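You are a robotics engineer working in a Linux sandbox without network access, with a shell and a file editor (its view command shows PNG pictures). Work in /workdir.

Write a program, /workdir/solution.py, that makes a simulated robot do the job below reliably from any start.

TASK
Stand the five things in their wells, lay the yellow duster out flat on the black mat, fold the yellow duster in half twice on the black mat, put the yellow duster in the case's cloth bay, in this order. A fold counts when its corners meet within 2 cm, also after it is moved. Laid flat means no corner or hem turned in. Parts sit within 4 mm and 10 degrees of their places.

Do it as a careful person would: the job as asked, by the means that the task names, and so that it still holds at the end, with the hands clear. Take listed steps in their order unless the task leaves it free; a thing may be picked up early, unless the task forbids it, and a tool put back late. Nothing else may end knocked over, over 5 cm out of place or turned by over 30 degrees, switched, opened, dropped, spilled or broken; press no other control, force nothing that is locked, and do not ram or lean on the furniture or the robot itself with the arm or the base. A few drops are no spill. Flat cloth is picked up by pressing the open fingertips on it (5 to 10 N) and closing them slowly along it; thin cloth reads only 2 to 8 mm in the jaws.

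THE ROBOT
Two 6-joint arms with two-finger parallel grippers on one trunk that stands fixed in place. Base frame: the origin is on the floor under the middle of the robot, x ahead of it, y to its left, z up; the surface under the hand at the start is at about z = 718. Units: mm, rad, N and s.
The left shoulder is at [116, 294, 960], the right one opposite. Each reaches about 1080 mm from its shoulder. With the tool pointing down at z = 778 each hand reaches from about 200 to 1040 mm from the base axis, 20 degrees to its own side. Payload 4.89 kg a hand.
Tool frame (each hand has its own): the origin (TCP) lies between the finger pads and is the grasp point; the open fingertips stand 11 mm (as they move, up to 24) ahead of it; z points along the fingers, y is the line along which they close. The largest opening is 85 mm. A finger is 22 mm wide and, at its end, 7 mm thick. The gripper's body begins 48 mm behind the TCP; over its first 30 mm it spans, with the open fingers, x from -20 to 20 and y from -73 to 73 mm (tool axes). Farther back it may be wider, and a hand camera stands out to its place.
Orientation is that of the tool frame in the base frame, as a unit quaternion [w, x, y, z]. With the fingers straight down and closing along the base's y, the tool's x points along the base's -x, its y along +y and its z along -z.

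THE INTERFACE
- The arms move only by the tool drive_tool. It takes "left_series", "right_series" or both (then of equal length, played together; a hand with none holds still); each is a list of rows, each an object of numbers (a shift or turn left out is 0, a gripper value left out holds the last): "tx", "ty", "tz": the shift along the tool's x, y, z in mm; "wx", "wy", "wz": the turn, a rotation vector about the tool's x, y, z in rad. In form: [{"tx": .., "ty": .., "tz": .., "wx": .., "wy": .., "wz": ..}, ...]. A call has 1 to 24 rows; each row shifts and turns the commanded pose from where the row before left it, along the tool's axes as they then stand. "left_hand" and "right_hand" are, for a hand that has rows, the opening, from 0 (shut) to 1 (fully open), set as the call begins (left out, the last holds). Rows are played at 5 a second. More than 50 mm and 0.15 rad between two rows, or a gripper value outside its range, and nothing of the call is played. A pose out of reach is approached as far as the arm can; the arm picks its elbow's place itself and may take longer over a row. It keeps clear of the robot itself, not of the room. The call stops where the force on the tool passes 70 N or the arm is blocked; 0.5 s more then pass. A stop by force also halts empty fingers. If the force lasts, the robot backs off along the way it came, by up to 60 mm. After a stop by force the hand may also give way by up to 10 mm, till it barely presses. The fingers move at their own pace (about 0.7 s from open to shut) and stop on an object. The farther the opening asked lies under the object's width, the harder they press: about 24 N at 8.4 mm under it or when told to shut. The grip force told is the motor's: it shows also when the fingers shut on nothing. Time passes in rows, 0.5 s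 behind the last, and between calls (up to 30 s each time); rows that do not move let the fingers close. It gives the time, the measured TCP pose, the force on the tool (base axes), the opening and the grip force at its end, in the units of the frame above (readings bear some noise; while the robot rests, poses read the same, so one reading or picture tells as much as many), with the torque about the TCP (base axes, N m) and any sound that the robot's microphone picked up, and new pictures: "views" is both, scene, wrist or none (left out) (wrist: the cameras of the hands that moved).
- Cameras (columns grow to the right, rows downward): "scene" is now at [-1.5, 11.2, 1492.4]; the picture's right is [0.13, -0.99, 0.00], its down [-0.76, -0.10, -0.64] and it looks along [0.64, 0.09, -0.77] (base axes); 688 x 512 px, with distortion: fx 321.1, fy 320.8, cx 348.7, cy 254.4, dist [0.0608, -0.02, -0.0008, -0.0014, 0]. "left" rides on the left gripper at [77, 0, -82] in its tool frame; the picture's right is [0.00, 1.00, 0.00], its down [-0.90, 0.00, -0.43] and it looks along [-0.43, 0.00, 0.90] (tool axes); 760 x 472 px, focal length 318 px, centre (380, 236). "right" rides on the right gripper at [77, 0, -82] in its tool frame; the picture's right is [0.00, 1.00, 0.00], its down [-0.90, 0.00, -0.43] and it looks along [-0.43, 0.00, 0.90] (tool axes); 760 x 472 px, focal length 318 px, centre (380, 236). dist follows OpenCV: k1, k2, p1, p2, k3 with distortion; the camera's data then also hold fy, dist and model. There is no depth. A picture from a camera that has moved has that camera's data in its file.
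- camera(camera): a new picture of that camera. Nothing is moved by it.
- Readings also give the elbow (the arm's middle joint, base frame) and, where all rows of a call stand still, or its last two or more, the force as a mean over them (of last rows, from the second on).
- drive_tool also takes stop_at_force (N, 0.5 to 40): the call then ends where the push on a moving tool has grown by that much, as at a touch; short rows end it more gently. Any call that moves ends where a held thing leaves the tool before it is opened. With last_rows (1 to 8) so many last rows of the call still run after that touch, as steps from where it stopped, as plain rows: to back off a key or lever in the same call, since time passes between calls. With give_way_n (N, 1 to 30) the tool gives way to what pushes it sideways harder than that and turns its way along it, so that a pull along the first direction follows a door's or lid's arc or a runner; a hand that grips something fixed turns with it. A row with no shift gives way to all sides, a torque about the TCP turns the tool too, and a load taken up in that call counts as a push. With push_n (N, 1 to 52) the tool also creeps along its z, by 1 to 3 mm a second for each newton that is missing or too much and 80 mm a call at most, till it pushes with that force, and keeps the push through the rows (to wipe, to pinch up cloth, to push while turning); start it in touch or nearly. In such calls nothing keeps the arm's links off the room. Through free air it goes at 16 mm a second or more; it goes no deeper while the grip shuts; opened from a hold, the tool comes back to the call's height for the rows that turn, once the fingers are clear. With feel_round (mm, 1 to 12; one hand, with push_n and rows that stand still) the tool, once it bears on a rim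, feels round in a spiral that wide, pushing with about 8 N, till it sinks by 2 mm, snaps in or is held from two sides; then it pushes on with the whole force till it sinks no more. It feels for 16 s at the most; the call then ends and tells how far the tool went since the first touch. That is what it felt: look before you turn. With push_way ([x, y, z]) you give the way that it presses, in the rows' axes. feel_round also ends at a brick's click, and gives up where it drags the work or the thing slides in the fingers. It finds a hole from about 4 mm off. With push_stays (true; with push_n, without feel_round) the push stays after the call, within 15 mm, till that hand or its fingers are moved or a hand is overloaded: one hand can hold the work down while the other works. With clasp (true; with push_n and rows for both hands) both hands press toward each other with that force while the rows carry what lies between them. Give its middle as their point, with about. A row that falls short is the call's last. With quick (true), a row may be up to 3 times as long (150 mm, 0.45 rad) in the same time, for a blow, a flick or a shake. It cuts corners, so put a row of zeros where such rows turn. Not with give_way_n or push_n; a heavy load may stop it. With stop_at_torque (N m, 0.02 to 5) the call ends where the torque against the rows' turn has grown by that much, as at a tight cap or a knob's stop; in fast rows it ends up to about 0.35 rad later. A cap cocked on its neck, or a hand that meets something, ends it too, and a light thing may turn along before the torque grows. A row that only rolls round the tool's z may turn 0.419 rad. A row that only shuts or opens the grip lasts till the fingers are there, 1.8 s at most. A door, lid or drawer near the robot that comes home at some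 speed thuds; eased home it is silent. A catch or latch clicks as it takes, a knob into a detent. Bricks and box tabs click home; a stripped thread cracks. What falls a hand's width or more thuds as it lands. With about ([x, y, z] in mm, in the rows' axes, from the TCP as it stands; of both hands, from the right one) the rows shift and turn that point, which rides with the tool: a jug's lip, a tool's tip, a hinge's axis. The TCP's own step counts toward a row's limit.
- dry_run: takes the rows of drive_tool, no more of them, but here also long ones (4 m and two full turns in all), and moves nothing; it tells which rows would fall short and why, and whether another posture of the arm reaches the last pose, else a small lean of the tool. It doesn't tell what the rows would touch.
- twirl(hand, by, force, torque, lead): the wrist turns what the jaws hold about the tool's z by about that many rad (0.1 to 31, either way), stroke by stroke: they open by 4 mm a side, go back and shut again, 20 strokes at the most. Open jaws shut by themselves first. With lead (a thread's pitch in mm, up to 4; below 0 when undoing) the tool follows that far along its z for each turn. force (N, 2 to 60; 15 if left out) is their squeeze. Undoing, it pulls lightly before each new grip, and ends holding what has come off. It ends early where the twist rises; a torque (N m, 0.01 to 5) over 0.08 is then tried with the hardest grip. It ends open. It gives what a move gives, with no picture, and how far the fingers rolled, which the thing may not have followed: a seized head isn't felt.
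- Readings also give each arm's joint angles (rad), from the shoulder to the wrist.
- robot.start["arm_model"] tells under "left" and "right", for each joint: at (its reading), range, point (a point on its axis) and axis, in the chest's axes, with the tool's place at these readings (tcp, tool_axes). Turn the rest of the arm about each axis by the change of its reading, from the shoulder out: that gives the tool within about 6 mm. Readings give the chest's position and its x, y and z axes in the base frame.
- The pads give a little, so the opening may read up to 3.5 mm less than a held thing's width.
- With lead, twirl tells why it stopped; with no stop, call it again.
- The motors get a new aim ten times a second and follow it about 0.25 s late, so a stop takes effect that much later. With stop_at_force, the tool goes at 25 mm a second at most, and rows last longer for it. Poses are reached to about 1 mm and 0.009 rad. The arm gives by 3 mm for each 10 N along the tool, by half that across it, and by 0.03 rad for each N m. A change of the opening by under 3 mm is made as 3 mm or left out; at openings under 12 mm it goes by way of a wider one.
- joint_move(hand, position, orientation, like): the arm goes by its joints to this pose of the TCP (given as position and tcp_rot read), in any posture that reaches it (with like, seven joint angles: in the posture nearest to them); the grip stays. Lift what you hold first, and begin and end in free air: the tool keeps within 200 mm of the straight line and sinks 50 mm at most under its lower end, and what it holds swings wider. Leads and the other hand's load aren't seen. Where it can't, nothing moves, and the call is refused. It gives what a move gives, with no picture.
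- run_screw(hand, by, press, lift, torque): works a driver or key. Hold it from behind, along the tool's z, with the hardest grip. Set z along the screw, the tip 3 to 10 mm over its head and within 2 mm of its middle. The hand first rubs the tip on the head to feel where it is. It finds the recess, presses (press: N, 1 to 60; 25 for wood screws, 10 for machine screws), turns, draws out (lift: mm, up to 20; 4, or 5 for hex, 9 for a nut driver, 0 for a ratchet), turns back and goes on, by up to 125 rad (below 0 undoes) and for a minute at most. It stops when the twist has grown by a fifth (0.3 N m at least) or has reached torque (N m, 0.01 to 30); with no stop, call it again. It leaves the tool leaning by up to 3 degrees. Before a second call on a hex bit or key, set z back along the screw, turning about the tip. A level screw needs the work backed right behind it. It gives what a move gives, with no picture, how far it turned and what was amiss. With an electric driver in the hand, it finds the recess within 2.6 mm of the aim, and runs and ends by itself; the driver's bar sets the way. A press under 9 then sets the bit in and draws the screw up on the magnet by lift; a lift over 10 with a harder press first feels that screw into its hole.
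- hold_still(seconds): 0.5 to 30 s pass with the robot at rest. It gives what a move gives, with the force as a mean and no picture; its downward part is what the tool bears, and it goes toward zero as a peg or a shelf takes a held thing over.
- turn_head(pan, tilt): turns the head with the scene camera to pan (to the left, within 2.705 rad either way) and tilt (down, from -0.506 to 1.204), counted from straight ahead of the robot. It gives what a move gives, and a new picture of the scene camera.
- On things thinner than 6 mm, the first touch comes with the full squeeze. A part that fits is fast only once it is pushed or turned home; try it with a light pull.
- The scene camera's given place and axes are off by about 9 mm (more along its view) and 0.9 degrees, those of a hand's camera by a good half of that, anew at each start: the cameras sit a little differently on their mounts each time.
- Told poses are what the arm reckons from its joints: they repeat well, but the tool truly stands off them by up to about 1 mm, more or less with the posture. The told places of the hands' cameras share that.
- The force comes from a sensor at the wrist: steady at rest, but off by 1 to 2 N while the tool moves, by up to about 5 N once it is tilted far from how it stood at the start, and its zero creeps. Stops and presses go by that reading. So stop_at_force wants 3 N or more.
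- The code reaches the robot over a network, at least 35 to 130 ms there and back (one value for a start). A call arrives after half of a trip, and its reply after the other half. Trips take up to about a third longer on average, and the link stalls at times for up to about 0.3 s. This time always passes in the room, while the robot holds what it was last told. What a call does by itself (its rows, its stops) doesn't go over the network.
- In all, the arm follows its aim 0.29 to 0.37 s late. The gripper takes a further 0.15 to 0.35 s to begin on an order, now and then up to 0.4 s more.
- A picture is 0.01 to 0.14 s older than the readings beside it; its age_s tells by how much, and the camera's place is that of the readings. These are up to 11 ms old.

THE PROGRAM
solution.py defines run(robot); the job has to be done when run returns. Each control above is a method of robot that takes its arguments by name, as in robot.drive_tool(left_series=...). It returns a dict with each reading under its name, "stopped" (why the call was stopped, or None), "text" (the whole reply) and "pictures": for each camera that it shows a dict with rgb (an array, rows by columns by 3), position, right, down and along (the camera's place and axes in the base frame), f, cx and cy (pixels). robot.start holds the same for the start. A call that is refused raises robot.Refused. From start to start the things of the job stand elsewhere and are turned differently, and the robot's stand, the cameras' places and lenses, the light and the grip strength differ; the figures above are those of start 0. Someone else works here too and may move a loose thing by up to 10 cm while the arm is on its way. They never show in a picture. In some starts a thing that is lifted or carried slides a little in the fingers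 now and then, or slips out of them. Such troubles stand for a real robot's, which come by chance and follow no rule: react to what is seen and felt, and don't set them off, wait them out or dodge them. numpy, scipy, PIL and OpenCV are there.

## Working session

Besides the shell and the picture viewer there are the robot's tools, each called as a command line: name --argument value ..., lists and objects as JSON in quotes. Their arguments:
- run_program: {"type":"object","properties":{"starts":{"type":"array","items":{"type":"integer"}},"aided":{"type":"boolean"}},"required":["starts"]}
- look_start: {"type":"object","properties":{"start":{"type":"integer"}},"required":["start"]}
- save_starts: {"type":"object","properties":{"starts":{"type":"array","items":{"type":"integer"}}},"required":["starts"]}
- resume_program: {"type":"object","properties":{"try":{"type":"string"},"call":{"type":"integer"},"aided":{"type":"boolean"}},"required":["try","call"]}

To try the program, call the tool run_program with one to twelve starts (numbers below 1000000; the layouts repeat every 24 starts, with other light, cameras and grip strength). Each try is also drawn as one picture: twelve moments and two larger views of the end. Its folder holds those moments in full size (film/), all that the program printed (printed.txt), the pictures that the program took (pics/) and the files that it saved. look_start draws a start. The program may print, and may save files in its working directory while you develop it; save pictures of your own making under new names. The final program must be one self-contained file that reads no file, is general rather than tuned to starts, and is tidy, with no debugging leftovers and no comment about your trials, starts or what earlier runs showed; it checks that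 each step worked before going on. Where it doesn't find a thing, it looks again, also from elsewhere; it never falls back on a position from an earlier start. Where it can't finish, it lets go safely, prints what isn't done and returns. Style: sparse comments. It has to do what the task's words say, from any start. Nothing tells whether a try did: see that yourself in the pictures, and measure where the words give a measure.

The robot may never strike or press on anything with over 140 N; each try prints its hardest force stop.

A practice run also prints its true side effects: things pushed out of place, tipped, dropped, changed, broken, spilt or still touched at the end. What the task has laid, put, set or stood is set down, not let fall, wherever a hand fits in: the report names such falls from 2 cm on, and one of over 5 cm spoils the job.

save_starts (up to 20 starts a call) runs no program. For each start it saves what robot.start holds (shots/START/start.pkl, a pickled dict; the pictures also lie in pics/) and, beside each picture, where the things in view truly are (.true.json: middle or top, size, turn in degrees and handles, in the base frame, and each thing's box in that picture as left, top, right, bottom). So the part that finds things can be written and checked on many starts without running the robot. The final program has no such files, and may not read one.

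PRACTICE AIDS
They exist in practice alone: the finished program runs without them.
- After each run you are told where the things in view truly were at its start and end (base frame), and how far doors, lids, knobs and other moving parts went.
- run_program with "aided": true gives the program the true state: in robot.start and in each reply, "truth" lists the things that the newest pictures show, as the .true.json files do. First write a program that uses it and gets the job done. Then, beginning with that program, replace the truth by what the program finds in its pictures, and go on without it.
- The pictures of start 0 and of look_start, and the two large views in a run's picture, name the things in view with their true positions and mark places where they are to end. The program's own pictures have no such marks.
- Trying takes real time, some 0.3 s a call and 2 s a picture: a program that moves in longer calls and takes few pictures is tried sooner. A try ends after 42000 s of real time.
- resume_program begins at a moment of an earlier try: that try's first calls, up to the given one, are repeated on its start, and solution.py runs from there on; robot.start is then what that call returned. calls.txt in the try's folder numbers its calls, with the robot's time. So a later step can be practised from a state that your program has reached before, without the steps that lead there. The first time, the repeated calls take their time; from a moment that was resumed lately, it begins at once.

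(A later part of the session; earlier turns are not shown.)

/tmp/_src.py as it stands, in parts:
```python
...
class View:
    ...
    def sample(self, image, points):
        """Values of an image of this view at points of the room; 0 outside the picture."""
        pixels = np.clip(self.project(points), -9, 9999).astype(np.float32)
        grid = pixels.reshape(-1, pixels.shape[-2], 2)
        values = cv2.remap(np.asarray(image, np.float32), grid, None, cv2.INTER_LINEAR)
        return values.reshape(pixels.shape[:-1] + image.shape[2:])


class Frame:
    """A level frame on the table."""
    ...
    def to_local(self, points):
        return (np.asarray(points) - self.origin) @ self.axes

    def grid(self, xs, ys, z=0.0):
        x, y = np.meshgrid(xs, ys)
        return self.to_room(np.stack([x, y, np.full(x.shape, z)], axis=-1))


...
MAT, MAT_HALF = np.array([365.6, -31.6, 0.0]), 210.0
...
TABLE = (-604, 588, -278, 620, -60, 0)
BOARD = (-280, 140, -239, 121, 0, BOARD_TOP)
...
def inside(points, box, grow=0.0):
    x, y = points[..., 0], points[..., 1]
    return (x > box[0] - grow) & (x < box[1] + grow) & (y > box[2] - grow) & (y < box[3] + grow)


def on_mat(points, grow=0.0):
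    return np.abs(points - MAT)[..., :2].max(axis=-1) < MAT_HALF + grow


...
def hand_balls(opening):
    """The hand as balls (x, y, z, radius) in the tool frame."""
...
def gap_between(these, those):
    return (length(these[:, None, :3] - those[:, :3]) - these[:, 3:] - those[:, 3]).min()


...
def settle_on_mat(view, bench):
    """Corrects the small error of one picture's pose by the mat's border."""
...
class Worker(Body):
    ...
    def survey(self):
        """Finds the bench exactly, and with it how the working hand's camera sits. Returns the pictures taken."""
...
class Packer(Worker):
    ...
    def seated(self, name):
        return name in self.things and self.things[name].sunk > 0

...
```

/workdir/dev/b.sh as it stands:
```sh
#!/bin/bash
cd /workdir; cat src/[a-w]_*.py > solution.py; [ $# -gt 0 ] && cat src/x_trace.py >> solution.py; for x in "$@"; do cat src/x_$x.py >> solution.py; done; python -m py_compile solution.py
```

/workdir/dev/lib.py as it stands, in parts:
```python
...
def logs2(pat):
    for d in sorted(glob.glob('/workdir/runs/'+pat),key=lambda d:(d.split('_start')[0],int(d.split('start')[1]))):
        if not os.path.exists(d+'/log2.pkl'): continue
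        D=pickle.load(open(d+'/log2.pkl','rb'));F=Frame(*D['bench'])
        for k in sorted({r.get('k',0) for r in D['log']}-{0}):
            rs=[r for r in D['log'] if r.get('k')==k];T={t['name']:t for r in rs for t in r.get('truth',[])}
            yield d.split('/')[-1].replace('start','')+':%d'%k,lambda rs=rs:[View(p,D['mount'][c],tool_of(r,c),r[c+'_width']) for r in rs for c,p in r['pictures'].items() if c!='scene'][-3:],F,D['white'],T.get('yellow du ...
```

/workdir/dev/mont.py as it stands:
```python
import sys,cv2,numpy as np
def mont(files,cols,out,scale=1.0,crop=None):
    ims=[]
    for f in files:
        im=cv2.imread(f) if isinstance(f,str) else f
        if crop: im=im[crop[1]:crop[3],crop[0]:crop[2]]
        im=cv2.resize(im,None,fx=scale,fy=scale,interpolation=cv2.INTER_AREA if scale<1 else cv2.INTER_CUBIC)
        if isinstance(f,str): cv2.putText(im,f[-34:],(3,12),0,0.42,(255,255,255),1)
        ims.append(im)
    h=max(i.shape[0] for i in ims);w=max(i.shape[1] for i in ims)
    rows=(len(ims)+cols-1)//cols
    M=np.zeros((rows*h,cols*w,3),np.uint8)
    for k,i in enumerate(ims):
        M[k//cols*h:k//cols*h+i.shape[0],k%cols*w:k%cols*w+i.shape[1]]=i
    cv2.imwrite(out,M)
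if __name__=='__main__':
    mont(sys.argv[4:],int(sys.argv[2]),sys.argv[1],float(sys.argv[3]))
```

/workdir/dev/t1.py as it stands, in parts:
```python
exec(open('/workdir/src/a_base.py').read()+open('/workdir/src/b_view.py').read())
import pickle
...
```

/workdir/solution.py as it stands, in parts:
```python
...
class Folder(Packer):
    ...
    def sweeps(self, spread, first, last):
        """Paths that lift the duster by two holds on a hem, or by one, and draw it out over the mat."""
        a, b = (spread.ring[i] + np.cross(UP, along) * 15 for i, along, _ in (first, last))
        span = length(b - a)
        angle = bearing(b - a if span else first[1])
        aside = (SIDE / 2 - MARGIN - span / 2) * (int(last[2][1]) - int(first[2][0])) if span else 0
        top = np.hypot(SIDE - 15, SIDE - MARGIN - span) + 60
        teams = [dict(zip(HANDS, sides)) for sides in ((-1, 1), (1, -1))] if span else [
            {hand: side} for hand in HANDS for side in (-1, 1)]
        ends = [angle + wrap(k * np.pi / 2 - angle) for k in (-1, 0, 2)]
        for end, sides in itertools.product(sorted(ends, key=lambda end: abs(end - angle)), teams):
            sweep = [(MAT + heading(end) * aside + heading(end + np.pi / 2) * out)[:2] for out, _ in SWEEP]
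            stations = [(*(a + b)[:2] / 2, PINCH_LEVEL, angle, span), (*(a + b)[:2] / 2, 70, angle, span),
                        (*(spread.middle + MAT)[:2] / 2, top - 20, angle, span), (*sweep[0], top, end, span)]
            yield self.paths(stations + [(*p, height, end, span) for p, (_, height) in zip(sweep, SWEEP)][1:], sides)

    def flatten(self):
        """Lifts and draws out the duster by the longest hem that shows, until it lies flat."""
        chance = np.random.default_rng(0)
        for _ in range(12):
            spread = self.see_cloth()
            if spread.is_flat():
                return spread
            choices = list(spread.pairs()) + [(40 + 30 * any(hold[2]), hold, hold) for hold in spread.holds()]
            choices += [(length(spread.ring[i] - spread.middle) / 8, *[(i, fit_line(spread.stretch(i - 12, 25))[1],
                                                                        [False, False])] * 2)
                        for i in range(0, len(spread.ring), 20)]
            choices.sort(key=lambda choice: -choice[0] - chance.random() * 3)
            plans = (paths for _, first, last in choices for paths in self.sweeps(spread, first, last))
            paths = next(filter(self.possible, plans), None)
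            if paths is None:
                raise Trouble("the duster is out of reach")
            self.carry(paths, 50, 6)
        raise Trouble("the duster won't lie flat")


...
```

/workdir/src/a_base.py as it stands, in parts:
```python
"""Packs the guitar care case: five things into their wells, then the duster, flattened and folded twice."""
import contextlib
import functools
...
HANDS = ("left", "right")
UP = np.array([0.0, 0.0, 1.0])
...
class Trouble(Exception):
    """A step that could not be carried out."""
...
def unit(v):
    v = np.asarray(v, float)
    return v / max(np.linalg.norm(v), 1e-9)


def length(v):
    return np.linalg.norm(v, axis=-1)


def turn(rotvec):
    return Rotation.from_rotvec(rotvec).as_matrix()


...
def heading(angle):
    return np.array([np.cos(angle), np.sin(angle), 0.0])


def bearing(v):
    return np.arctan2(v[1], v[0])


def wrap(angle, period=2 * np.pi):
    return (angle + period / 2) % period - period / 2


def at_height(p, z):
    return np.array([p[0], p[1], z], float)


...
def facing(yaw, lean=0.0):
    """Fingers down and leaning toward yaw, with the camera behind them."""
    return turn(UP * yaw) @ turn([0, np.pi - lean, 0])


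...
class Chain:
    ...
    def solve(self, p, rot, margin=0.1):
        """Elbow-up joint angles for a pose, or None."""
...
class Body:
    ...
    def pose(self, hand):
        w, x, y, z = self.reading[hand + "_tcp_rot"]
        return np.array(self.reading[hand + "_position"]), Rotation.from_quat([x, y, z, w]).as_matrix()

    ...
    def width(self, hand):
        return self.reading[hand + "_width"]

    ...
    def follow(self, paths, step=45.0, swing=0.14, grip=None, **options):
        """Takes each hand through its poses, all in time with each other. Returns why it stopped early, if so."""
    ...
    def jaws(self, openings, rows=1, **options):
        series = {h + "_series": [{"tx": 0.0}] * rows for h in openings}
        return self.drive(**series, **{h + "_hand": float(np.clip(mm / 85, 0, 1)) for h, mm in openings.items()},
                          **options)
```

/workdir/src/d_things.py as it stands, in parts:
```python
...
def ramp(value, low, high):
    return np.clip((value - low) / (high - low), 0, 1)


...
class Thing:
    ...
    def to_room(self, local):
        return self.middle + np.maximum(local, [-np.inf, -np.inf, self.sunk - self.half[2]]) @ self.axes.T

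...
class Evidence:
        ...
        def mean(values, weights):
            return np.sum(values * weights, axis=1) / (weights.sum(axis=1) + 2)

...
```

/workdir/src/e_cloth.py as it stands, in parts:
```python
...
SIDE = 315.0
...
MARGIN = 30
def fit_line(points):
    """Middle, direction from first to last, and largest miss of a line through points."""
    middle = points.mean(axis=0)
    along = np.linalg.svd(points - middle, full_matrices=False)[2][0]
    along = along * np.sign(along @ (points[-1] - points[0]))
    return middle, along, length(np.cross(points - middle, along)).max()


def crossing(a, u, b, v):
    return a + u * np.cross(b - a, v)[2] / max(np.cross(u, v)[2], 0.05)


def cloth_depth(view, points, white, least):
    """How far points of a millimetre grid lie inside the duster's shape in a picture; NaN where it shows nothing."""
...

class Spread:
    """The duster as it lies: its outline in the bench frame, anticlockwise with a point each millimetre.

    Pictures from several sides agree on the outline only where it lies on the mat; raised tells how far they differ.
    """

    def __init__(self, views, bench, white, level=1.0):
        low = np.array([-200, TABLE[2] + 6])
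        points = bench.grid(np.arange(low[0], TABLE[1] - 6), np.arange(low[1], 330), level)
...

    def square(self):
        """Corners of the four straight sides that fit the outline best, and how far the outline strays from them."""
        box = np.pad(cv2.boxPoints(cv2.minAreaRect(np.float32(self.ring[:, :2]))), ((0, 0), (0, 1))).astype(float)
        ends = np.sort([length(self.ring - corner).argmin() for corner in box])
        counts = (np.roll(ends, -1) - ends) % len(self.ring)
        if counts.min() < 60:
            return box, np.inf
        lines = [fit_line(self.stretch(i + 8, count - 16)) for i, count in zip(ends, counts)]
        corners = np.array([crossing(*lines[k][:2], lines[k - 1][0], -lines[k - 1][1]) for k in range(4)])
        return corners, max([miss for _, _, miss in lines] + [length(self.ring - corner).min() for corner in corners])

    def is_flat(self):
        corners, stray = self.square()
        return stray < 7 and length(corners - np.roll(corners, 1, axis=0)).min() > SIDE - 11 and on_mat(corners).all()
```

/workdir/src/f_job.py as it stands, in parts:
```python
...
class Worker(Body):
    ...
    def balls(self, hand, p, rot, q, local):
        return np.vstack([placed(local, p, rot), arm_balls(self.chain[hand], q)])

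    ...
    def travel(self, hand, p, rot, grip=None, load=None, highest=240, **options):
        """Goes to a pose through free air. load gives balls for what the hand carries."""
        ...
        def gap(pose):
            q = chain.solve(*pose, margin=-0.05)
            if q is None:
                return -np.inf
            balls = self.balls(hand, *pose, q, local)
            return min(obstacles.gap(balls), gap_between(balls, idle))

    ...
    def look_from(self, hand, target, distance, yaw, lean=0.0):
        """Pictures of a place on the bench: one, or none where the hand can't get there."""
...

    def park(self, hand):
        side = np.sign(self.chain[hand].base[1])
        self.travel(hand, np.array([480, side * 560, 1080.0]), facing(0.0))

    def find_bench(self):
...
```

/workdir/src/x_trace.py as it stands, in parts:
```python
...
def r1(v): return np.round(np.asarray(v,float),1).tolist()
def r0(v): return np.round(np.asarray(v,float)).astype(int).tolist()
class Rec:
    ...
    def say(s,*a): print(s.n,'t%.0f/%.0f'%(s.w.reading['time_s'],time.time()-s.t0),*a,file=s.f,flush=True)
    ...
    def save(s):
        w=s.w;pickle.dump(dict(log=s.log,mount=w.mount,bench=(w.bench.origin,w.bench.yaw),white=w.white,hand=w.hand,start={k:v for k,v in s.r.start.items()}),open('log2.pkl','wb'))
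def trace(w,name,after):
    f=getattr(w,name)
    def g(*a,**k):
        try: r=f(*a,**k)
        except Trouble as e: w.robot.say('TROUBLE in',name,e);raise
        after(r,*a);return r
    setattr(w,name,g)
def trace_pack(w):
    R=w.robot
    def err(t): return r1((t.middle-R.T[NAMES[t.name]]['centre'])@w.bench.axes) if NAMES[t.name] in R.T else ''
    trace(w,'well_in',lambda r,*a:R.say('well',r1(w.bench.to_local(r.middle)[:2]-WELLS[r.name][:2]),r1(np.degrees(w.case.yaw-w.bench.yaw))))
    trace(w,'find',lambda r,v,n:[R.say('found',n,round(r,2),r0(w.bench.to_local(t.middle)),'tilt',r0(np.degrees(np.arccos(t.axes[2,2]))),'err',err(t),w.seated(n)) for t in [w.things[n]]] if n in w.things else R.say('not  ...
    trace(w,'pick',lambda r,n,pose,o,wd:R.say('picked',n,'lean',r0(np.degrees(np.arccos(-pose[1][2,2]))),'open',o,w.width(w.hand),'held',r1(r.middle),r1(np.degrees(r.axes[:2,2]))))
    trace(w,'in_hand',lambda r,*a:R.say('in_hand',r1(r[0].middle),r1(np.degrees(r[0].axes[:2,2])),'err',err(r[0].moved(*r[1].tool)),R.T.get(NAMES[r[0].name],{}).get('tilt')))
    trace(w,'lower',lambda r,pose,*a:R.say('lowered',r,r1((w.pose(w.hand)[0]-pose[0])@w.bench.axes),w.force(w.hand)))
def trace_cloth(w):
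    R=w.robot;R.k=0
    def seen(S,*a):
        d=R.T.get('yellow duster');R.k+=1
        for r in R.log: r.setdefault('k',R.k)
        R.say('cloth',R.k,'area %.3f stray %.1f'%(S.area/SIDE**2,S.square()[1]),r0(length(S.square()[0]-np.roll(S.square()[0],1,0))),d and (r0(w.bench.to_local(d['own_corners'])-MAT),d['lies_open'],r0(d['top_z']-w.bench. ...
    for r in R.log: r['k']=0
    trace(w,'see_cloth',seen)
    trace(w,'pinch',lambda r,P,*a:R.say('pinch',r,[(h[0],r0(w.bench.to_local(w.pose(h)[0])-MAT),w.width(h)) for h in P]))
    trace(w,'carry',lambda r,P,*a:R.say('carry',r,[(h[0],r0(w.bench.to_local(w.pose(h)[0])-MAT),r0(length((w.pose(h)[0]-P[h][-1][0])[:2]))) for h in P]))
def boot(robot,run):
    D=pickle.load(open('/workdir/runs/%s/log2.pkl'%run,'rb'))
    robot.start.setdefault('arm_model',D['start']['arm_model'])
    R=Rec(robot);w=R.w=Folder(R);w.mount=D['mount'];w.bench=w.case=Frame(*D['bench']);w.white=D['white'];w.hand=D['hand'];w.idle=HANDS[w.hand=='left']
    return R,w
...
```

```bash
cd /workdir && grep -n "def ramp" -A3 src/d_things.py && grep -n "def yellowness" -A6 src/d_things.py && python - <<'EOF'
import re
s=open('src/e_cloth.py').read()
a=s.index('class Spread:')
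s=s[:a]+'''Hold = collections.namedtuple("Hold", "index along clean after_corner before_corner")


class Spread:
    """The duster as it lies: its outline in the bench frame, anticlockwise with a point each millimetre.

    Pictures from several sides agree on the outline only where it lies low; raised tells how far they differ.
    relief is a map of how fast the shading changes, which it does at every fold.
    """

    def __init__(self, views, bench, white, level=3.0):
        self.low = np.array([-200, TABLE[2] + 6])
        points = bench.grid(np.arange(self.low[0], TABLE[1] - 6), np.arange(self.low[1], 330), level)
        least = np.where(inside(bench.to_local(points), BOARD, 10), 0.4, 0.15)
        for view in views:
            settle_on_mat(view, bench)
        depths = np.reshape([cloth_depth(view, points, white, least) for view in views], (-1, *least.shape))
        mask = np.nansum(depths.clip(-30, 10), axis=0) > 0
        if mask.sum() < 6000:
            raise Trouble("the duster is not to be seen")
        shades = [ndimage.gaussian_gradient_magnitude(np.log(view.sample(view.smooth[..., 1], points) + 10), 2.0)
                  for view in views]
        self.relief = 100 * np.sum(shades, axis=0, where=depths > 8) / np.sum(depths > 8, axis=0).clip(1)
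        contour = max(cv2.findContours(np.uint8(mask), cv2.RETR_EXTERNAL, cv2.CHAIN_APPROX_NONE)[0], key=len)
        ring = ndimage.gaussian_filter1d(contour[::-1, 0].astype(float), 1.0, axis=0, mode="wrap")
        way = np.cumsum(length(ring - np.roll(ring, 1, axis=0)))
        ring = np.column_stack([np.interp(np.arange(way[-1]), way, c, period=way[-1]) for c in ring.T])
        on_ring = depths[:, ring[:, 1].round().astype(int), ring[:, 0].round().astype(int)]
        seen = (np.isfinite(on_ring).sum(axis=0) > 1) & inside(ring + self.low, TABLE, -9)
        self.raised = np.where(seen, np.fmax.reduce(on_ring) - np.fmin.reduce(on_ring), 10)
        self.ring = np.pad(ring + self.low, ((0, 0), (0, 1)))
        self.area = mask.sum()
        self.middle = np.append(np.argwhere(mask).mean(axis=0)[::-1] + self.low, 0)

    def stretch(self, first, count, way=1):
        return self.ring[(first + way * np.arange(count)) % len(self.ring)]

    def corners(self):
        """Outline points that stand out, each with how much it looks like one of the cloth's own corners."""
        ahead, behind = (np.roll(self.ring, k, axis=0) - self.ring for k in (-12, 12))
        bend = np.arctan2(np.cross(-behind, ahead)[:, 2], np.sum(-behind * ahead, axis=1))
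        found = {}
        for i in np.flatnonzero((bend > 0.6) & (bend == ndimage.maximum_filter1d(bend, 25, mode="wrap"))):
            (a, u, miss_a), (b, v, miss_b) = (fit_line(self.stretch(i + 5 * way, 22, way)) for way in (1, -1))
            tip = crossing(a, u, b, v)
            found[i] = (ramp(abs(u @ v), 0.5, 0.22) * ramp(length(self.ring - tip).min(), 5, 2.5)
                        * ramp(max(miss_a, miss_b), 2.0, 0.9) * ramp(np.roll(self.raised, 20 - i)[:41].mean(), 7, 3))
        return found

    def features(self, i):
        middle, along, miss = fit_line(self.stretch(i - 12, 25))
        patch = Frame(middle, bearing(along)).grid(np.arange(-14, 15, 2), np.arange(10, 41, 2))[..., :2] - self.low
        return along, miss, np.roll(self.raised, 10 - i)[:21].mean(), ndimage.map_coordinates(
            self.relief, patch.T[::-1], order=0).mean()

    def holds(self):
        """Places to pinch the outline; clean tells how much each looks like a single layer at a hem."""
        size, corners = len(self.ring), self.corners()
        own = np.array(list(corners.values())) > 0.5
        for i in range(0, size, 4):
            offsets = wrap(np.array(list(corners)) - i, size)
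            if np.all(np.abs(offsets) >= MARGIN):
                along, miss, raised, relief = self.features(i)
                clean = ramp(miss, 3.5, 1.2) * ramp(raised, 6, 1.5) * ramp(relief, 2.2, 0.45)
                yield Hold(i, along, clean, *(np.any(np.abs(offsets[own] - side * MARGIN) < 4) for side in (-1, 1)))

    def choices(self):
        """Pairs of holds on one hem, and single holds paired with themselves, each with its promise."""
        for first, last in itertools.product(list(self.holds()), repeat=2):
            count = (last.index - first.index) % len(self.ring)
            worth = 50 * first.after_corner + 50 * last.before_corner
            if count == 0:
                yield (30 + worth / 2) * first.clean + length(self.ring[first.index] - self.middle) / 20, first, last
            elif 94 <= count <= SIDE - 2 * MARGIN + 8 and first.clean * last.clean > 0.1:
                points = self.stretch(first.index, count)
                chord = unit(points[-1] - points[0])
                bow = length(np.cross(points - points[0], chord)).max() / count
                raised = np.mean(np.roll(self.raised, -first.index)[:count] > 4)
                straight = ramp(min(chord @ first.along, chord @ last.along), 0.85, 0.97) * ramp(bow, 0.12, 0.03)
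                yield (count + worth) * first.clean * last.clean * straight * (1 - raised / 2), first, last

'''+s[s.index('    def square(self):'):]
s=s[:s.index('    def is_flat')]+'''    def is_flat(self):
        corners, stray = self.square()
        return stray < 9 and self.area > 0.965 * SIDE ** 2 and on_mat(corners).all()
'''
open('src/e_cloth.py','w').write(s)
s=open('src/a_base.py').read()
s=s.replace('import contextlib','import collections\nimport contextlib')
open('src/a_base.py','w').write(s)
EOF
cat > src/h_fold.py <<'EOF'


# ---------------------------------------------------------------- handling the duster

PINCH_LEVEL = 26.0
# To lay hanging cloth down, the hands go along rows of: way still to go, height, lean where the reach calls for it.
SWEEP = [(415, 370, 0.9), (395, 280, 0.75), (315, 160, 0.45), (195, 85, 0.15), (0, 48, 0)]
DRAPE = [(235, 195, 0.5), (190, 160, 0.4), (120, 110, 0.2), (30, 47, 0), (0, 36, 0)]
# Place along the case and height of the hand as it draws the folded duster over the case's wall.
TOW = [(180, 85), (140, 105), (90, 105), (30, 80), (-30, 65), (-70, 52)]


class Folder(Packer):

    def send(self, goals, grip=None):
        """Takes hands to their poses one after the other, in the order that works."""
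        waiting = sorted(goals, key=lambda hand: hand != self.hand)
        for hand in waiting * 2:
            with contextlib.suppress(Trouble):
                if hand in waiting and not self.travel(hand, *goals[hand], grip=grip):
                    waiting.remove(hand)
        if waiting:
            raise Trouble(f"there is no free way for the {waiting[0]} hand")

    def see_cloth(self, target=MAT, distance=470, level=3.0):
        try:
            self.park(self.idle)
        except Trouble:
            self.send({hand: self.rest(hand) for hand in HANDS})
        views = [view for yaw in (2.0, 0, -2.0)
                 for view in self.look_from(self.hand, target, distance, np.pi / 2 + yaw, 0.05)]
        return Spread(views, self.bench, self.white, level)

    def hand_paths(self, hand, side, rows):
        """Poses and joints with which a hand can follow one end of a line, with its camera outward or inward."""
        chain = self.chain[hand]
        for roll in (side > 0, side < 0):
            path = []
            for x, y, height, angle, span, lean in rows:
                p = self.bench.to_room([x, y, height] + heading(angle) * span / 2 * side)
                rot = turn(heading(self.bench.yaw + angle) * lean) @ facing(self.bench.yaw + angle + np.pi * roll)
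                q = chain.solve(p, rot, margin=0.05)
                if q is None or path and np.abs(q - path[-1][2]).max() > 1 or length((p - chain.base)[:2]) < 260:
                    break
                path.append((p, rot, q))
            else:
                yield path

    def paths(self, stations):
        """Ways for the hands to carry a line through stations: its middle (x, y), height, bearing, span and lean.

        A line with no span takes one hand.
        """
        rows, obstacles = [stations[0]], self.obstacles()
        for first, last in zip(stations, stations[1:]):
            count = int(length(np.subtract(last, first) * [1, 1, 1, 150, 1, 150]) / 30) + 1
            rows += list(np.linspace(first, last, count + 1)[1:])
        for team, sides in itertools.product([HANDS] if rows[0][4] else [[self.hand], [self.idle]], ((-1, 1), (1, -1))):
            for paths in itertools.product(*(self.hand_paths(hand, side, rows) for hand, side in zip(team, sides))):
                moments = ([self.balls(hand, *state, hand_balls(50)) for hand, state in zip(team, states)]
                           for states in zip(*paths))
                if min(p[0] for path in paths for p, _, _ in path) > 210 and all(
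                        obstacles.gap(np.vstack(arms)) > 0 and (len(arms) < 2 or gap_between(*arms) > 3)
                        for arms in moments):
                    yield {hand: [state[:2] for state in path] for hand, path in zip(team, paths)}

    def pinch(self, poses, opening, push):
        """Presses the open fingertips on the cloth and closes them along it. Returns the widths held."""
        self.send({hand: (poses[hand][0] + UP * 70, poses[hand][1]) if hand in poses else self.rest(hand)
                   for hand in HANDS}, opening)
        self.follow({hand: [(p + UP * 12, rot), (p + UP * 5, rot), (p, rot)] for hand, (p, rot) in poses.items()},
                    step=20)
        self.jaws(dict.fromkeys(poses, opening), rows=3, push_n=push)
        self.jaws(dict.fromkeys(poses, 0), rows=5, push_n=push)
        return [self.width(hand) for hand in poses]

    def let_go(self, hands, opening=44):
        self.jaws(dict.fromkeys(hands, opening), rows=4)
        self.follow({hand: [(self.pose(hand)[0] + UP * 60, self.pose(hand)[1])] for hand in hands}, step=25)

    def carry(self, paths, opening, push, thickest, step=45):
        """Pinches the cloth where the paths begin and lets go where they end, or at once after a poor pinch."""
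        widths = self.pinch({hand: path[0] for hand, path in paths.items()}, opening, push)
        held = 0.6 < min(widths) and max(widths) < thickest
        done = 1
        for _ in range(3 * held):
            if not self.follow({hand: path[done:] for hand, path in paths.items()}, step=step):
                break
            done += np.argmin(sum(length([p for p, _ in path[done:]] - self.pose(h)[0]) for h, path in paths.items()))
        self.let_go(list(paths), min(opening, 44))
        return held

    def sweeps(self, spread, first, last):
        """Paths that lift the duster by two holds on a hem, or by one, and draw it out over the mat."""
        a, b = (spread.ring[hold.index] + np.cross(UP, hold.along) * 8 for hold in (first, last))
        span = length(b - a)
        angle = bearing(b - a if span else first.along)
        aside = (SIDE / 2 - MARGIN - span / 2) * (int(last.before_corner) - int(first.after_corner)) / 2 * (span > 0)
        drop = np.hypot(SIDE - 15, SIDE - MARGIN - span)
        options = [(flip, toward, angle + wrap(toward + flip * np.pi / 2 - angle))
                   for flip in (1, -1) for toward in (np.pi / 2, -np.pi / 2, np.pi)]
        for flip, toward, end in sorted(options, key=lambda option: abs(option[2] - angle) - 1.5 * option[0]):
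            for leaning, short in ((0, 0), (flip, 0), (flip, -25), (0, 25)):
                beyond = (drop - 300) * 0.65 * (toward > 0) - short
                places = [MAT + heading(end) * aside + heading(toward) * (130 + beyond - way) for way, _, _ in SWEEP]
                stations = [(*(a + b)[:2] / 2, height, angle, span, 0) for height in (PINCH_LEVEL, 96)]
                stations += [(*(spread.middle + MAT)[:2] / 2, drop + 40, angle, span, 0.3 * leaning),
                             (*places[0][:2], drop + 60, end, span, SWEEP[0][2] * leaning)]
                stations += [(*p[:2], height, end, span, lean * leaning) for p, (_, height, lean) in zip(places, SWEEP)][1:]
                yield from self.paths(stations)

    def shake_out(self, spread, shunned):
        """Lifts and draws out the duster by the most promising holds, away from the shunned places if it can."""
        def promise(choice):
            gaps = [length(spread.ring[hold.index] - place) for hold in choice[1:] for place in shunned]
            return choice[0] * (0.1 if min(gaps, default=99) < 25 else 1)

        tried = []
        for _, first, last in sorted(spread.choices(), key=promise, reverse=True):
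            if all(abs(first.index - i) + abs(last.index - k) > 20 for i, k in tried):
                tried.append((first.index, last.index))
                for paths in self.sweeps(spread, first, last):
                    self.chosen = spread, first, last
                    if self.carry(paths, 50, 6, 2.65 if len(shunned) < 2 and spread.area < 0.8 * SIDE ** 2 else 30):
                        return []
                    return shunned + [self.bench.to_local(path[0][0]) * [1, 1, 0] for hand, path in paths.items()
                                      if not 0.6 < self.widths[hand] < 2.65]
        raise Trouble("the duster is out of reach")

    def flatten(self):
        shunned = []
        for _ in range(16):
            spread = self.see_cloth()
            if spread.is_flat():
                return spread
            shunned = self.shake_out(spread, shunned)
        raise Trouble("the duster won't lie flat")

    def drapes(self, a, b, inset, goals):
        """Paths that lift cloth by a line across it and lay it down doubled. goals are places and ways to draw it."""
        span, angle = length(b - a) - 2 * inset, bearing(b - a)
        for (place, toward), flip in sorted(itertools.product(goals, (1, -1)), key=lambda option: abs(
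                wrap(option[0][1] + option[1] * np.pi / 2 - angle)) // 0.8):
            end = angle + wrap(toward + flip * np.pi / 2 - angle)
            middle = (a + b) / 2 + heading(angle + np.pi / 2) * flip * self.bias
            for leaning in (0, flip):
                stations = [(*middle[:2], height, angle, span, 0) for height in (PINCH_LEVEL, 205)]
                yield from self.paths(stations + [(*(place - heading(toward) * way)[:2], height, end, span, lean * leaning)
                                                  for way, height, lean in DRAPE])

    def fold(self, spread, second):
        """Folds the duster across its greater length."""
        corners = spread.square()[0]
        middles = (corners + np.roll(corners, 1, axis=0)) / 2
        lines = sorted((middles[::2], middles[1::2]), key=lambda line: length(line[1] - line[0]))
        if second:
            beside = self.bench.to_local(self.case.to_room([250, 0, 0]))[1]
            goals = [(np.array([MAT[0] - way, beside, 0]), np.pi) for way in (130, 100, 70, 40, 10)]
        else:
            goals = [(MAT + [aside, 0, 0] + heading(toward) * 85, toward)
                     for aside in (0, 30) for toward in (np.pi / 2, np.pi, -np.pi / 2)]
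        for line in lines[:2 - second]:
            for paths in self.drapes(*line, self.inset, goals):
                return self.carry(paths, *((50, 8, 8) if second else (44, 6, 6)), step=22)
        raise Trouble("the duster is out of reach")

    def stow(self, spread):
        """Draws the folded duster by its last fold into the bay."""
        corners = spread.square()[0]
        k = np.argmin((corners + np.roll(corners, -1, axis=0))[:, 0])
        a, b = corners[k], corners[(k + 1) % 4]
        start = self.bench.to_room((a + b) / 2 + np.cross(UP, unit(b - a)) * 8 + UP * PINCH_LEVEL)
        places = [start] + [self.case.to_room([x, 0, height]) for x, height in TOW]
        yaws = [self.bench.yaw + bearing(a - b)] + [self.case.yaw + np.pi / 2] * len(TOW)
        chain = self.chain[self.hand]
        tipping = np.cross(unit(at_height(places[-1] - chain.base, 0)), UP)
        for lean, roll in itertools.product(np.arange(0, 0.7, 0.05), (0, np.pi)):
            path = [(p, turn(tipping * lean * min(i / 4, 1)) @ facing(yaw + roll))
                    for i, (p, yaw) in enumerate(zip(places, yaws))]
            joints = [chain.solve(p + UP * rise, rot, margin=0.15) for p, rot in path for rise in (0, 60)]
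            if all(q is not None for q in joints) and np.abs(np.diff(joints, axis=0)).max() < 2:
                return self.carry({self.hand: path}, 40, 8, 30, step=15)
        raise Trouble("the cloth bay is out of reach")
EOF
python - <<'EOF'
s=open('/workdir/src/f_job.py').read()
s=s.replace('''    def park(self, hand):
        side = np.sign(self.chain[hand].base[1])
        self.travel(hand, np.array([480, side * 560, 1080.0]), facing(0.0))
''','''    def rest(self, hand):
        return np.array([480, np.sign(self.chain[hand].base[1]) * 560, 1080]), facing(0.0)

    def park(self, hand):
        self.travel(hand, *self.rest(hand))
''')
open('/workdir/src/f_job.py','w').write(s)
s=open('/workdir/src/h_fold.py').read()
s=s.replace('''        return [self.width(hand) for hand in poses]
''','''        self.widths = {hand: self.width(hand) for hand in poses}
        return list(self.widths.values())
''')
open('/workdir/src/h_fold.py','w').write(s)
EOF
cat > dev/t15.py <<'EOF'
exec(open('/workdir/dev/lib.py').read())
class R: pass
for tag,V,F,white,T in logs2(sys.argv[1]):
    r=R();r.start=start(0);w=Folder(r);w.bench=w.case=F;w.hand,w.idle=HANDS;t0=time.time()
    S=Spread(V(),F,white);t1=time.time()
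    def carry(P,*a):
        _,f,l=w.chosen;C=sorted(S.choices(),key=lambda c:-c[0]);mine=[c[0] for c in C if c[1].index==f.index and c[2].index==l.index][0]
        print(tag,'%.0f/%.0f'%(mine,C[0][0]),round(f.clean,1),round(l.clean,1),{h[0]:((F.to_local(p[0][0])-MAT)[:2].round().tolist(),(F.to_local(p[-1][0])-MAT)[:2].round().tolist()) for h,p in P.items()},round(t1-t0),round(time.time()-t1));return True
    w.carry=carry
    w.shake_out(S,[])
EOF
python dev/t15.py '024_*'
```

```text
15:def ramp(value, low, high):
16-    return np.clip((value - low) / (high - low), 0, 1)
17-
18-
34:def yellowness(colours):
35-    return (colours[..., :2].min(axis=-1) - colours[..., 2]) / (colours.max(axis=-1) + 10)
36-
37-
38-class Thing:
39-    """One of the five things at a pose, with its foot sunk by so much in a well."""
40-
024_0:1 60/60 1.0 1.0 {'l': ([34.0, 80.0], [0.0, 204.0])} 1 0
024_0:2 167/167 1.0 0.7 {'l': ([-74.0, -110.0], [-132.0, -120.0]), 'r': ([-24.0, 125.0], [-132.0, 120.0])} 1 1
024_0:3 352/352 1.0 1.0 {'l': ([4.0, -198.0], [-125.0, -130.0]), 'r': ([112.0, 28.0], [125.0, -130.0])} 1 1
024_0:4 351/351 1.0 1.0 {'l': ([-119.0, -144.0], [-125.0, -130.0]), 'r': ([131.0, -144.0], [125.0, -130.0])} 1 1
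024_0:5 288/288 1.0 0.8 {'l': ([144.0, -109.0], [-127.0, -130.0]), 'r': ([129.0, 145.0], [127.0, -130.0])} 0 1
024_0:6 356/356 1.0 1.0 {'l': ([-125.0, -144.0], [-128.0, -130.0]), 'r': ([131.0, -144.0], [128.0, -130.0])} 1 1
024_1:1 24/24 0.7 0.7 {'l': ([-1.0, 43.0], [-0.0, 204.0])} 1 0
024_1:2 88/141 0.9 0.8 {'l': ([-44.0, 50.0], [-60.0, 157.0]), 'r': ([76.0, 45.0], [60.0, 157.0])} 1 1
024_1:3 60/66 1.0 1.0 {'l': ([49.0, -18.0], [-0.0, -130.0])} 1 1
024_1:4 63/63 1.0 1.0 {'l': ([-88.0, 141.0], [-0.0, 204.0])} 1 0
024_1:5 130/130 0.9 1.0 {'l': ([28.0, 20.0], [-70.0, 152.0]), 'r': ([162.0, 59.0], [70.0, 152.0])} 1 1
024_1:6 44/44 0.7 0.7 {'l': ([75.0, 20.0], [-0.0, -130.0])} 1 0
024_2:1 59/59 1.0 1.0 {'l': ([41.0, 108.0], [0.0, 204.0])} 1 0
024_2:2 86/107 0.7 0.8 {'l': ([38.0, -50.0], [-81.0, -130.0]), 'r': ([29.0, 112.0], [81.0, -130.0])} 0 1
024_2:3 148/148 0.9 0.7 {'l': ([-49.0, -115.0], [-133.0, -116.0]), 'r': ([-24.0, 116.0], [-133.0, 116.0])} 1 1
024_2:4 91/91 0.8 0.9 {'l': ([-150.0, -45.0], [-154.0, -65.0]), 'r': ([-146.0, 85.0], [-154.0, 65.0])} 1 0
024_2:5 37/37 1.0 1.0 {'r': ([-56.0, -167.0], [0.0, -130.0])} 1 0
024_2:6 23/23 0.6 0.6 {'l': ([-64.0, 47.0], [-204.0, -0.0])} 1 0
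024_3:1 60/60 1.0 1.0 {'l': ([22.0, 84.0], [0.0, 204.0])} 1 0
024_3:2 286/286 1.0 1.0 {'l': ([-125.0, -84.0], [-133.0, -123.0]), 'r': ([-28.0, 131.0], [-133.0, 113.0])} 1 1
024_3:3 286/286 1.0 1.0 {'l': ([-116.0, -150.0], [-113.0, -130.0]), 'r': ([119.0, -153.0], [123.0, -130.0])} 1 1
024_3:4 286/286 1.0 1.0 {'l': ([-114.0, -112.0], [-113.0, -130.0]), 'r': ([122.0, -115.0], [123.0, -130.0])} 1 1
024_3:5 278/278 1.0 1.0 {'l': ([-110.0, -108.0], [-107.0, -130.0]), 'r': ([117.0, -112.0], [121.0, -130.0])} 1 1
024_3:6 61/61 0.7 0.8 {'l': ([-106.0, -26.0], [-56.0, -130.0]), 'r': ([6.0, -28.0], [56.0, -130.0])} 1 0
024_16:1 35/35 1.0 1.0 {'r': ([-52.0, 81.0], [0.0, 204.0])} 1 0
024_16:2 43/118 0.7 0.7 {'r': ([-7.0, -157.0], [-204.0, 0.0])} 1 4
024_16:3 182/182 1.0 1.0 {'l': ([20.0, -68.0], [-34.0, -155.0]), 'r': ([148.0, -45.0], [96.0, -155.0])} 1 0
024_16:4 15/15 0.3 0.3 {'r': ([50.0, -110.0], [0.0, -130.0])} 0 0
024_16:5 85/85 0.6 1.0 {'l': ([13.0, -80.0], [-6.0, -155.0]), 'r': ([107.0, -79.0], [87.0, -155.0])} 1 0
024_16:6 102/127 1.0 1.0 {'l': ([34.0, -122.0], [-55.0, -155.0]), 'r': ([90.0, -26.0], [55.0, -155.0])} 0 1
024_22:1 35/35 1.0 1.0 {'l': ([-74.0, 72.0], [0.0, 204.0])} 0 0
024_22:2 154/179 1.0 1.0 {'l': ([-141.0, 62.0], [-138.0, -90.0]), 'r': ([-59.0, 126.0], [-138.0, 14.0])} 0 1
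024_22:3 69/81 1.0 0.8 {'l': ([-109.0, 18.0], [-62.0, 156.0]), 'r': ([16.0, 18.0], [62.0, 156.0])} 0 1
024_22:4 238/238 1.0 1.0 {'l': ([17.0, -70.0], [-140.0, -111.0]), 'r': ([-102.0, 75.0], [-140.0, 77.0])} 1 0
024_22:5 311/311 1.0 1.0 {'l': ([142.0, -145.0], [-111.0, -130.0]), 'r': ([144.0, 78.0], [111.0, -130.0])} 1 1
024_22:6 290/290 1.0 1.0 {'l': ([-105.0, -111.0], [-116.0, -130.0]), 'r': ([134.0, -109.0], [124.0, -130.0])} 0 1
```

```bash
cd /workdir && python - <<'EOF'
s=open('src/x_trace.py').read()
a=s.index('def trace_cloth');b=s.index('def boot')
s=s[:a]+'''def mis(C):
    D=length(C[:,None]-C);return r1([min(max(D[0,1],D[2,3]),max(D[0,3],D[1,2])),D.max()])
def trace_cloth(w):
    R=w.robot;R.k=0;w.chosen=None
    def seen(S,*a):
        d=R.T.get('yellow duster');R.k+=1
        for r in R.log: r.setdefault('k',R.k)
        R.say('cloth',R.k,'area %.3f stray %.1f'%(S.area/SIDE**2,S.square()[1]),r0(length(S.square()[0]-np.roll(S.square()[0],1,0))),d and (r0(w.bench.to_local(d['own_corners'])-MAT),d['lies_open'],r0(d['top_z']-w.bench.origin[2]),mis(np.array(d['own_corners']))))
    for r in R.log: r['k']=0
    trace(w,'see_cloth',seen)
    def feat(p):
        if not w.chosen: return ''
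        S,f,l=w.chosen;h=min((f,l),key=lambda h:length(S.ring[h.index]-w.bench.to_local(p)))
        return r1(S.features(h.index)[1:]),int(h.after_corner or h.before_corner)
    def pinched(r,P,*a): R.say('pinch',[(h[0],r0(w.bench.to_local(w.pose(h)[0])-MAT),w.width(h),feat(P[h][0])) for h in P]);w.chosen=None
    trace(w,'pinch',pinched)
    trace(w,'carry',lambda r,P,*a:R.say('carry',r,[(h[0],r0(w.bench.to_local(w.pose(h)[0])-MAT)) for h in P]))
'''+s[b:]
s=s.replace("lambda r,v,n:[R.say('found',n,round(r,2),r0(w.bench.to_local(t.middle)),'tilt',r0(np.degrees(np.arccos(t.axes[2,2]))),'err',err(t),w.seated(n)) for t in [w.things[n]]] if n in w.things else R.say('not found',n,round(r,2)))","lambda r,v,n,*a:R.say('found',n,round(r[0],2),*(r0(w.bench.to_local(r[1].middle)),'tilt',r0(np.degrees(np.arccos(r[1].axes[2,2]))),'err',err(r[1]),r[1].sunk) if r[1] else ()))")
open('src/x_trace.py','w').write(s)
EOF
cat > src/x_c3.py <<'EOF'
def run(robot):
    R=robot=Rec(robot);w=robot.w=Folder(robot)
    try:
        w.survey();trace_cloth(w)
        S=w.flatten()
        w.bias,w.inset=0,20;R.say('FOLD1');w.fold(S,0);S=w.see_cloth()
        w.bias,w.inset=0,24;R.say('FOLD2');w.fold(S,1);S=w.see_cloth()
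        R.say('STOW');w.stow(S);w.see_cloth((30,0,17),400,22)
    except Exception: print(traceback.format_exc()[-300:])
    robot.say('end');robot.save()
EOF
dev/b.sh c3
```

```text
(no output)
```

run_program --starts '[1,2,16,29,31,36]' --aided true

```text
start 1: the program ran to its end; ended at 383 s after 162 calls; force stops 0; side effects: none; picture: runs/026_start1/film.png
truly, at the start (base frame, mm): brass slide middle [921.0, 581.0, 752.0], turned 139.0 degrees; fret paste tin middle [671.0, 387.0, 749.0], turned -62.0 degrees; pocket tuner middle [992.0, 571.0, 757.0], turned -122.0 degrees; gloss cleaner bottle middle [768.0, 341.0, 777.0], turned -168.0 degrees; string oil bottle middle [937.0, 476.0, 768.0], turned 126.0 degrees; yellow duster middle [596.0, 69.0, 739.0], its own corners [[538.0, 1.0, 723.0], [576.0, 108.0, 725.0], [702.0, 145.0, 723.0], [600.0, -1.0, 723.0]], 30% lying open; black mat top [602.0, 47.0, 722.0], turned 39.0 degrees; case's cloth bay top [908.0, 249.0, 739.0], turned -141.0 degrees; coiled lead middle [841.0, -261.0, 1282.0], turned -141.0 degrees; coiled lead middle [833.0, -395.0, 1132.0], turned -51.0 degrees
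truly, at the end (base frame, mm): brass slide middle [921.0, 581.0, 752.0], turned 139.0 degrees; fret paste tin middle [671.0, 387.0, 749.0], turned -62.0 degrees; pocket tuner middle [992.0, 571.0, 757.0], turned -122.0 degrees; gloss cleaner bottle middle [768.0, 341.0, 777.0], turned -168.0 degrees; string oil bottle middle [937.0, 476.0, 768.0], turned 126.0 degrees; yellow duster middle [907.0, 250.0, 744.0], its own corners [[892.0, 144.0, 744.0], [889.0, 150.0, 742.0], [898.0, 146.0, 740.0], [892.0, 145.0, 747.0]], 25% lying open; black mat top [602.0, 47.0, 722.0], turned 39.0 degrees; case's cloth bay top [908.0, 249.0, 739.0], turned -141.0 degrees; care case job board middle [926.0, 338.0, 728.0], turned -141.0 degrees; care case middle [962.0, 293.0, 750.0], turned -141.0 degrees; coiled lead middle [833.0, -395.0, 1132.0], turned -51.0 degrees

start 2: the program ran to its end; ended at 118 s after 57 calls; force stops 0; side effects: none; picture: runs/026_start2/film.png
truly, at the start (base frame, mm): brass slide middle [949.0, 495.0, 759.0], turned -7.0 degrees; fret paste tin middle [803.0, 415.0, 745.0], turned 176.0 degrees; pocket tuner middle [753.0, 314.0, 752.0], turned 135.0 degrees; gloss cleaner bottle middle [906.0, 399.0, 772.0], turned 31.0 degrees; string oil bottle middle [697.0, 288.0, 763.0], turned 66.0 degrees; yellow duster middle [620.0, -84.0, 737.0], its own corners [[546.0, -145.0, 718.0], [625.0, -89.0, 720.0], [736.0, -47.0, 718.0], [612.0, -183.0, 718.0]], 30% lying open; black mat top [598.0, -58.0, 717.0], turned 41.0 degrees; case's cloth bay top [894.0, 159.0, 734.0], turned -139.0 degrees; coiled lead middle [852.0, -488.0, 1127.0], turned -49.0 degrees; coiled lead middle [853.0, -354.0, 1277.0], turned -139.0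 degrees
truly, at the end (base frame, mm): brass slide middle [949.0, 495.0, 759.0], turned -7.0 degrees; fret paste tin middle [803.0, 415.0, 745.0], turned 176.0 degrees; pocket tuner middle [753.0, 314.0, 752.0], turned 135.0 degrees; gloss cleaner bottle middle [906.0, 399.0, 772.0], turned 31.0 degrees; string oil bottle middle [697.0, 288.0, 763.0], turned 66.0 degrees; yellow duster middle [631.0, -80.0, 727.0], its own corners [[487.0, -60.0, 718.0], [587.0, -2.0, 721.0], [667.0, 21.0, 718.0], [723.0, -260.0, 718.0]], 46% lying open; black mat top [598.0, -58.0, 717.0], turned 41.0 degrees; coiled lead middle [852.0, -488.0, 1127.0], turned -49.0 degrees
truly, parts that move: cassette winder crank turns from 0 (shut) to 360 (open) degrees: -0 at the start, -0 to -0 on the way, -0 at the end
^^^^^^^^^^^^
  File "solution.py", line 1085, in look_from
    self.travel(hand, *pose, grip=85)
    ~~~~~~~~~~~^^^^^^^^^^^^^^^^^^^^^^
  File "solution.py", line 1066, in travel
    raise Trouble(f"there is no free way for the {hand} hand")
<run_path>.Trouble: there is no free way for the left hand

start 16: the program ran to its end; ended at 334 s after 132 calls; force stops 0; side effects: none; picture: runs/026_start16/film.png
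truly, at the start (base frame, mm): brass slide middle [789.0, 414.0, 750.0], turned -124.0 degrees; fret paste tin middle [735.0, 351.0, 745.0], turned -43.0 degrees; pocket tuner middle [912.0, 479.0, 743.0], turned 135.0 degrees; gloss cleaner bottle middle [708.0, 253.0, 774.0], turned -57.0 degrees; string oil bottle middle [719.0, 167.0, 766.0], turned 33.0 degrees; yellow duster middle [589.0, -147.0, 737.0], its own corners [[527.0, -193.0, 721.0], [599.0, -130.0, 721.0], [705.0, -99.0, 721.0], [565.0, -218.0, 722.0]], 28% lying open; black mat top [605.0, -132.0, 720.0], turned 48.0 degrees; case's cloth bay top [875.0, 115.0, 737.0], turned -132.0 degrees
truly, at the end (base frame, mm): gloss cleaner bottle middle [708.0, 253.0, 774.0], turned -57.0 degrees; string oil bottle middle [719.0, 167.0, 766.0], turned 33.0 degrees; yellow duster middle [621.0, -120.0, 723.0], its own corners [[453.0, -72.0, 725.0], [456.0, -70.0, 722.0], [697.0, -276.0, 721.0], [680.0, -276.0, 724.0]], 51% lying open; black mat top [605.0, -132.0, 720.0], turned 48.0 degrees; case's cloth bay top [875.0, 115.0, 737.0], turned -132.0 degrees; coiled lead middle [890.0, -399.0, 1280.0], turned -132.0 degrees; coiled lead middle [903.0, -532.0, 1130.0], turned -42.0 degrees
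truly, parts that move: cassette winder crank turns from 0 (shut) to 360 (open) degrees: -0 at the start, -0 to -0 on the way, -0 at the end
ast):
  File "solution.py", line 1684, in run
    w.bias,w.inset=0,24;R.say('FOLD2');w.fold(S,1);S=w.see_cloth()
                                       ~~~~~~^^^^^
  File "solution.py", line 1601, in fold
    raise Trouble("the duster is out of reach")
<run_path>.Trouble: the duster is out of reach

start 29: the program ran to its end; ended at 460 s after 189 calls; force stops 0; side effects: none; picture: runs/026_start29/film.png
truly, at the start (base frame, mm): brass slide middle [967.0, 554.0, 758.0], turned 26.0 degrees; fret paste tin middle [946.0, 464.0, 760.0], turned 176.0 degrees; pocket tuner middle [780.0, 257.0, 763.0], turned -132.0 degrees; gloss cleaner bottle middle [814.0, 308.0, 782.0], turned -123.0 degrees; string oil bottle middle [762.0, 201.0, 774.0], turned -153.0 degrees; yellow duster middle [765.0, -43.0, 747.0], its own corners [[704.0, -86.0, 729.0], [774.0, -32.0, 729.0], [891.0, 5.0, 729.0], [735.0, -96.0, 740.0]], 27% lying open; black mat top [696.0, -54.0, 728.0], turned 47.0 degrees; case's cloth bay top [970.0, 189.0, 745.0], turned -133.0 degrees
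truly, at the end (base frame, mm): brass slide middle [967.0, 554.0, 758.0], turned 26.0 degrees; fret paste tin middle [946.0, 464.0, 760.0], turned 176.0 degrees; pocket tuner middle [780.0, 257.0, 763.0], turned -132.0 degrees; gloss cleaner bottle middle [814.0, 308.0, 782.0], turned -123.0 degrees; string oil bottle middle [762.0, 201.0, 774.0], turned -153.0 degrees; yellow duster middle [962.0, 185.0, 753.0], its own corners [[911.0, 93.0, 755.0], [929.0, 93.0, 767.0], [1001.0, 79.0, 746.0], [993.0, 85.0, 746.0]], 30% lying open; black mat top [696.0, -54.0, 728.0], turned 47.0 degrees; case's cloth bay top [970.0, 189.0, 745.0], turned -133.0 degrees; care case job board middle [976.0, 279.0, 734.0], turned -133.0 degrees; care case middle [1018.0, 240.0, 756.0], turned -133.0 degrees
truly, parts that move: cassette winder crank turns from 0 (shut) to 360 (open) degrees: -0 at the start, -0 to -0 on the way, -0 at the end

start 31: the program ran to its end; ended at 649 s after 262 calls; force stops 0; side effects: none; picture: runs/026_start31/film.png
truly, at the start (base frame, mm): brass slide middle [944.0, 596.0, 755.0], turned -49.0 degrees; fret paste tin middle [898.0, 520.0, 757.0], turned -7.0 degrees; pocket tuner middle [983.0, 537.0, 748.0], turned -78.0 degrees; gloss cleaner bottle middle [744.0, 409.0, 779.0], turned 110.0 degrees; string oil bottle middle [711.0, 250.0, 771.0], turned -127.0 degrees; yellow duster middle [624.0, 10.0, 742.0], its own corners [[560.0, -54.0, 725.0], [627.0, 29.0, 726.0], [729.0, 54.0, 725.0], [630.0, -83.0, 726.0]], 29% lying open; black mat top [593.0, -24.0, 725.0], turned 45.0 degrees; case's cloth bay top [876.0, 209.0, 742.0], turned -135.0 degrees; care case job board middle [885.0, 300.0, 731.0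], turned -135.0 degrees
truly, at the end (base frame, mm): brass slide middle [944.0, 596.0, 755.0], turned -49.0 degrees; fret paste tin middle [898.0, 520.0, 757.0], turned -7.0 degrees; gloss cleaner bottle middle [744.0, 409.0, 779.0], turned 110.0 degrees; string oil bottle middle [711.0, 250.0, 771.0], turned -127.0 degrees; yellow duster middle [875.0, 213.0, 746.0], its own corners [[877.0, 103.0, 751.0], [869.0, 110.0, 745.0], [872.0, 109.0, 744.0], [873.0, 109.0, 742.0]], 26% lying open; black mat top [593.0, -24.0, 725.0], turned 45.0 degrees; case's cloth bay top [876.0, 209.0, 742.0], turned -135.0 degrees; care case middle [926.0, 258.0, 753.0], turned -135.0 degrees; care case job board middle [885.0, 300.0, 731.0], turned -135.0 degrees; coiled lead middle [869.0, -439.0, 1135.0], turned -45.0 degrees
truly, parts that move: cassette winder crank turns from 0 (shut) to 360 (open) degrees: -0 at the start, -0 to -0 on the way, -0 at the end

start 36: the program ran to its end; ended at 352 s after 149 calls; force stops 0; side effects: none; picture: runs/026_start36/film.png
truly, at the start (base frame, mm): brass slide middle [699.0, 383.0, 747.0], turned 160.0 degrees; fret paste tin middle [805.0, 353.0, 749.0], turned -38.0 degrees; pocket tuner middle [886.0, 566.0, 740.0], turned 89.0 degrees; gloss cleaner bottle middle [728.0, 332.0, 771.0], turned -155.0 degrees; string oil bottle middle [883.0, 448.0, 763.0], turned -28.0 degrees; yellow duster middle [613.0, -54.0, 736.0], its own corners [[553.0, -118.0, 718.0], [619.0, -45.0, 718.0], [722.0, 18.0, 718.0], [616.0, -136.0, 719.0]], 31% lying open; black mat top [597.0, -79.0, 717.0], turned 49.0 degrees; case's cloth bay top [862.0, 174.0, 734.0], turned -131.0 degrees; coiled lead middle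 [888.0, -340.0, 1277.0], turned -131.0 degrees; coiled lead middle [904.0, -473.0, 1127.0], turned -41.0 degrees
truly, at the end (base frame, mm): brass slide middle [699.0, 383.0, 747.0], turned 160.0 degrees; fret paste tin middle [805.0, 353.0, 749.0], turned -38.0 degrees; pocket tuner middle [886.0, 566.0, 740.0], turned 89.0 degrees; gloss cleaner bottle middle [728.0, 332.0, 771.0], turned -155.0 degrees; string oil bottle middle [883.0, 448.0, 763.0], turned -28.0 degrees; yellow duster middle [865.0, 182.0, 739.0], its own corners [[764.0, 179.0, 735.0], [767.0, 166.0, 735.0], [757.0, 171.0, 735.0], [757.0, 170.0, 737.0]], 26% lying open; black mat top [597.0, -79.0, 717.0], turned 49.0 degrees; case's cloth bay top [862.0, 174.0, 734.0], turned -131.0 degrees; care case middle [908.0, 227.0, 745.0], turned -131.0 degrees; care case job board middle [864.0, 265.0, 723.0], turned -131.0 degrees; coiled lead middle [904.0, -473.0, 1127.0], turned -41.0 degrees
```

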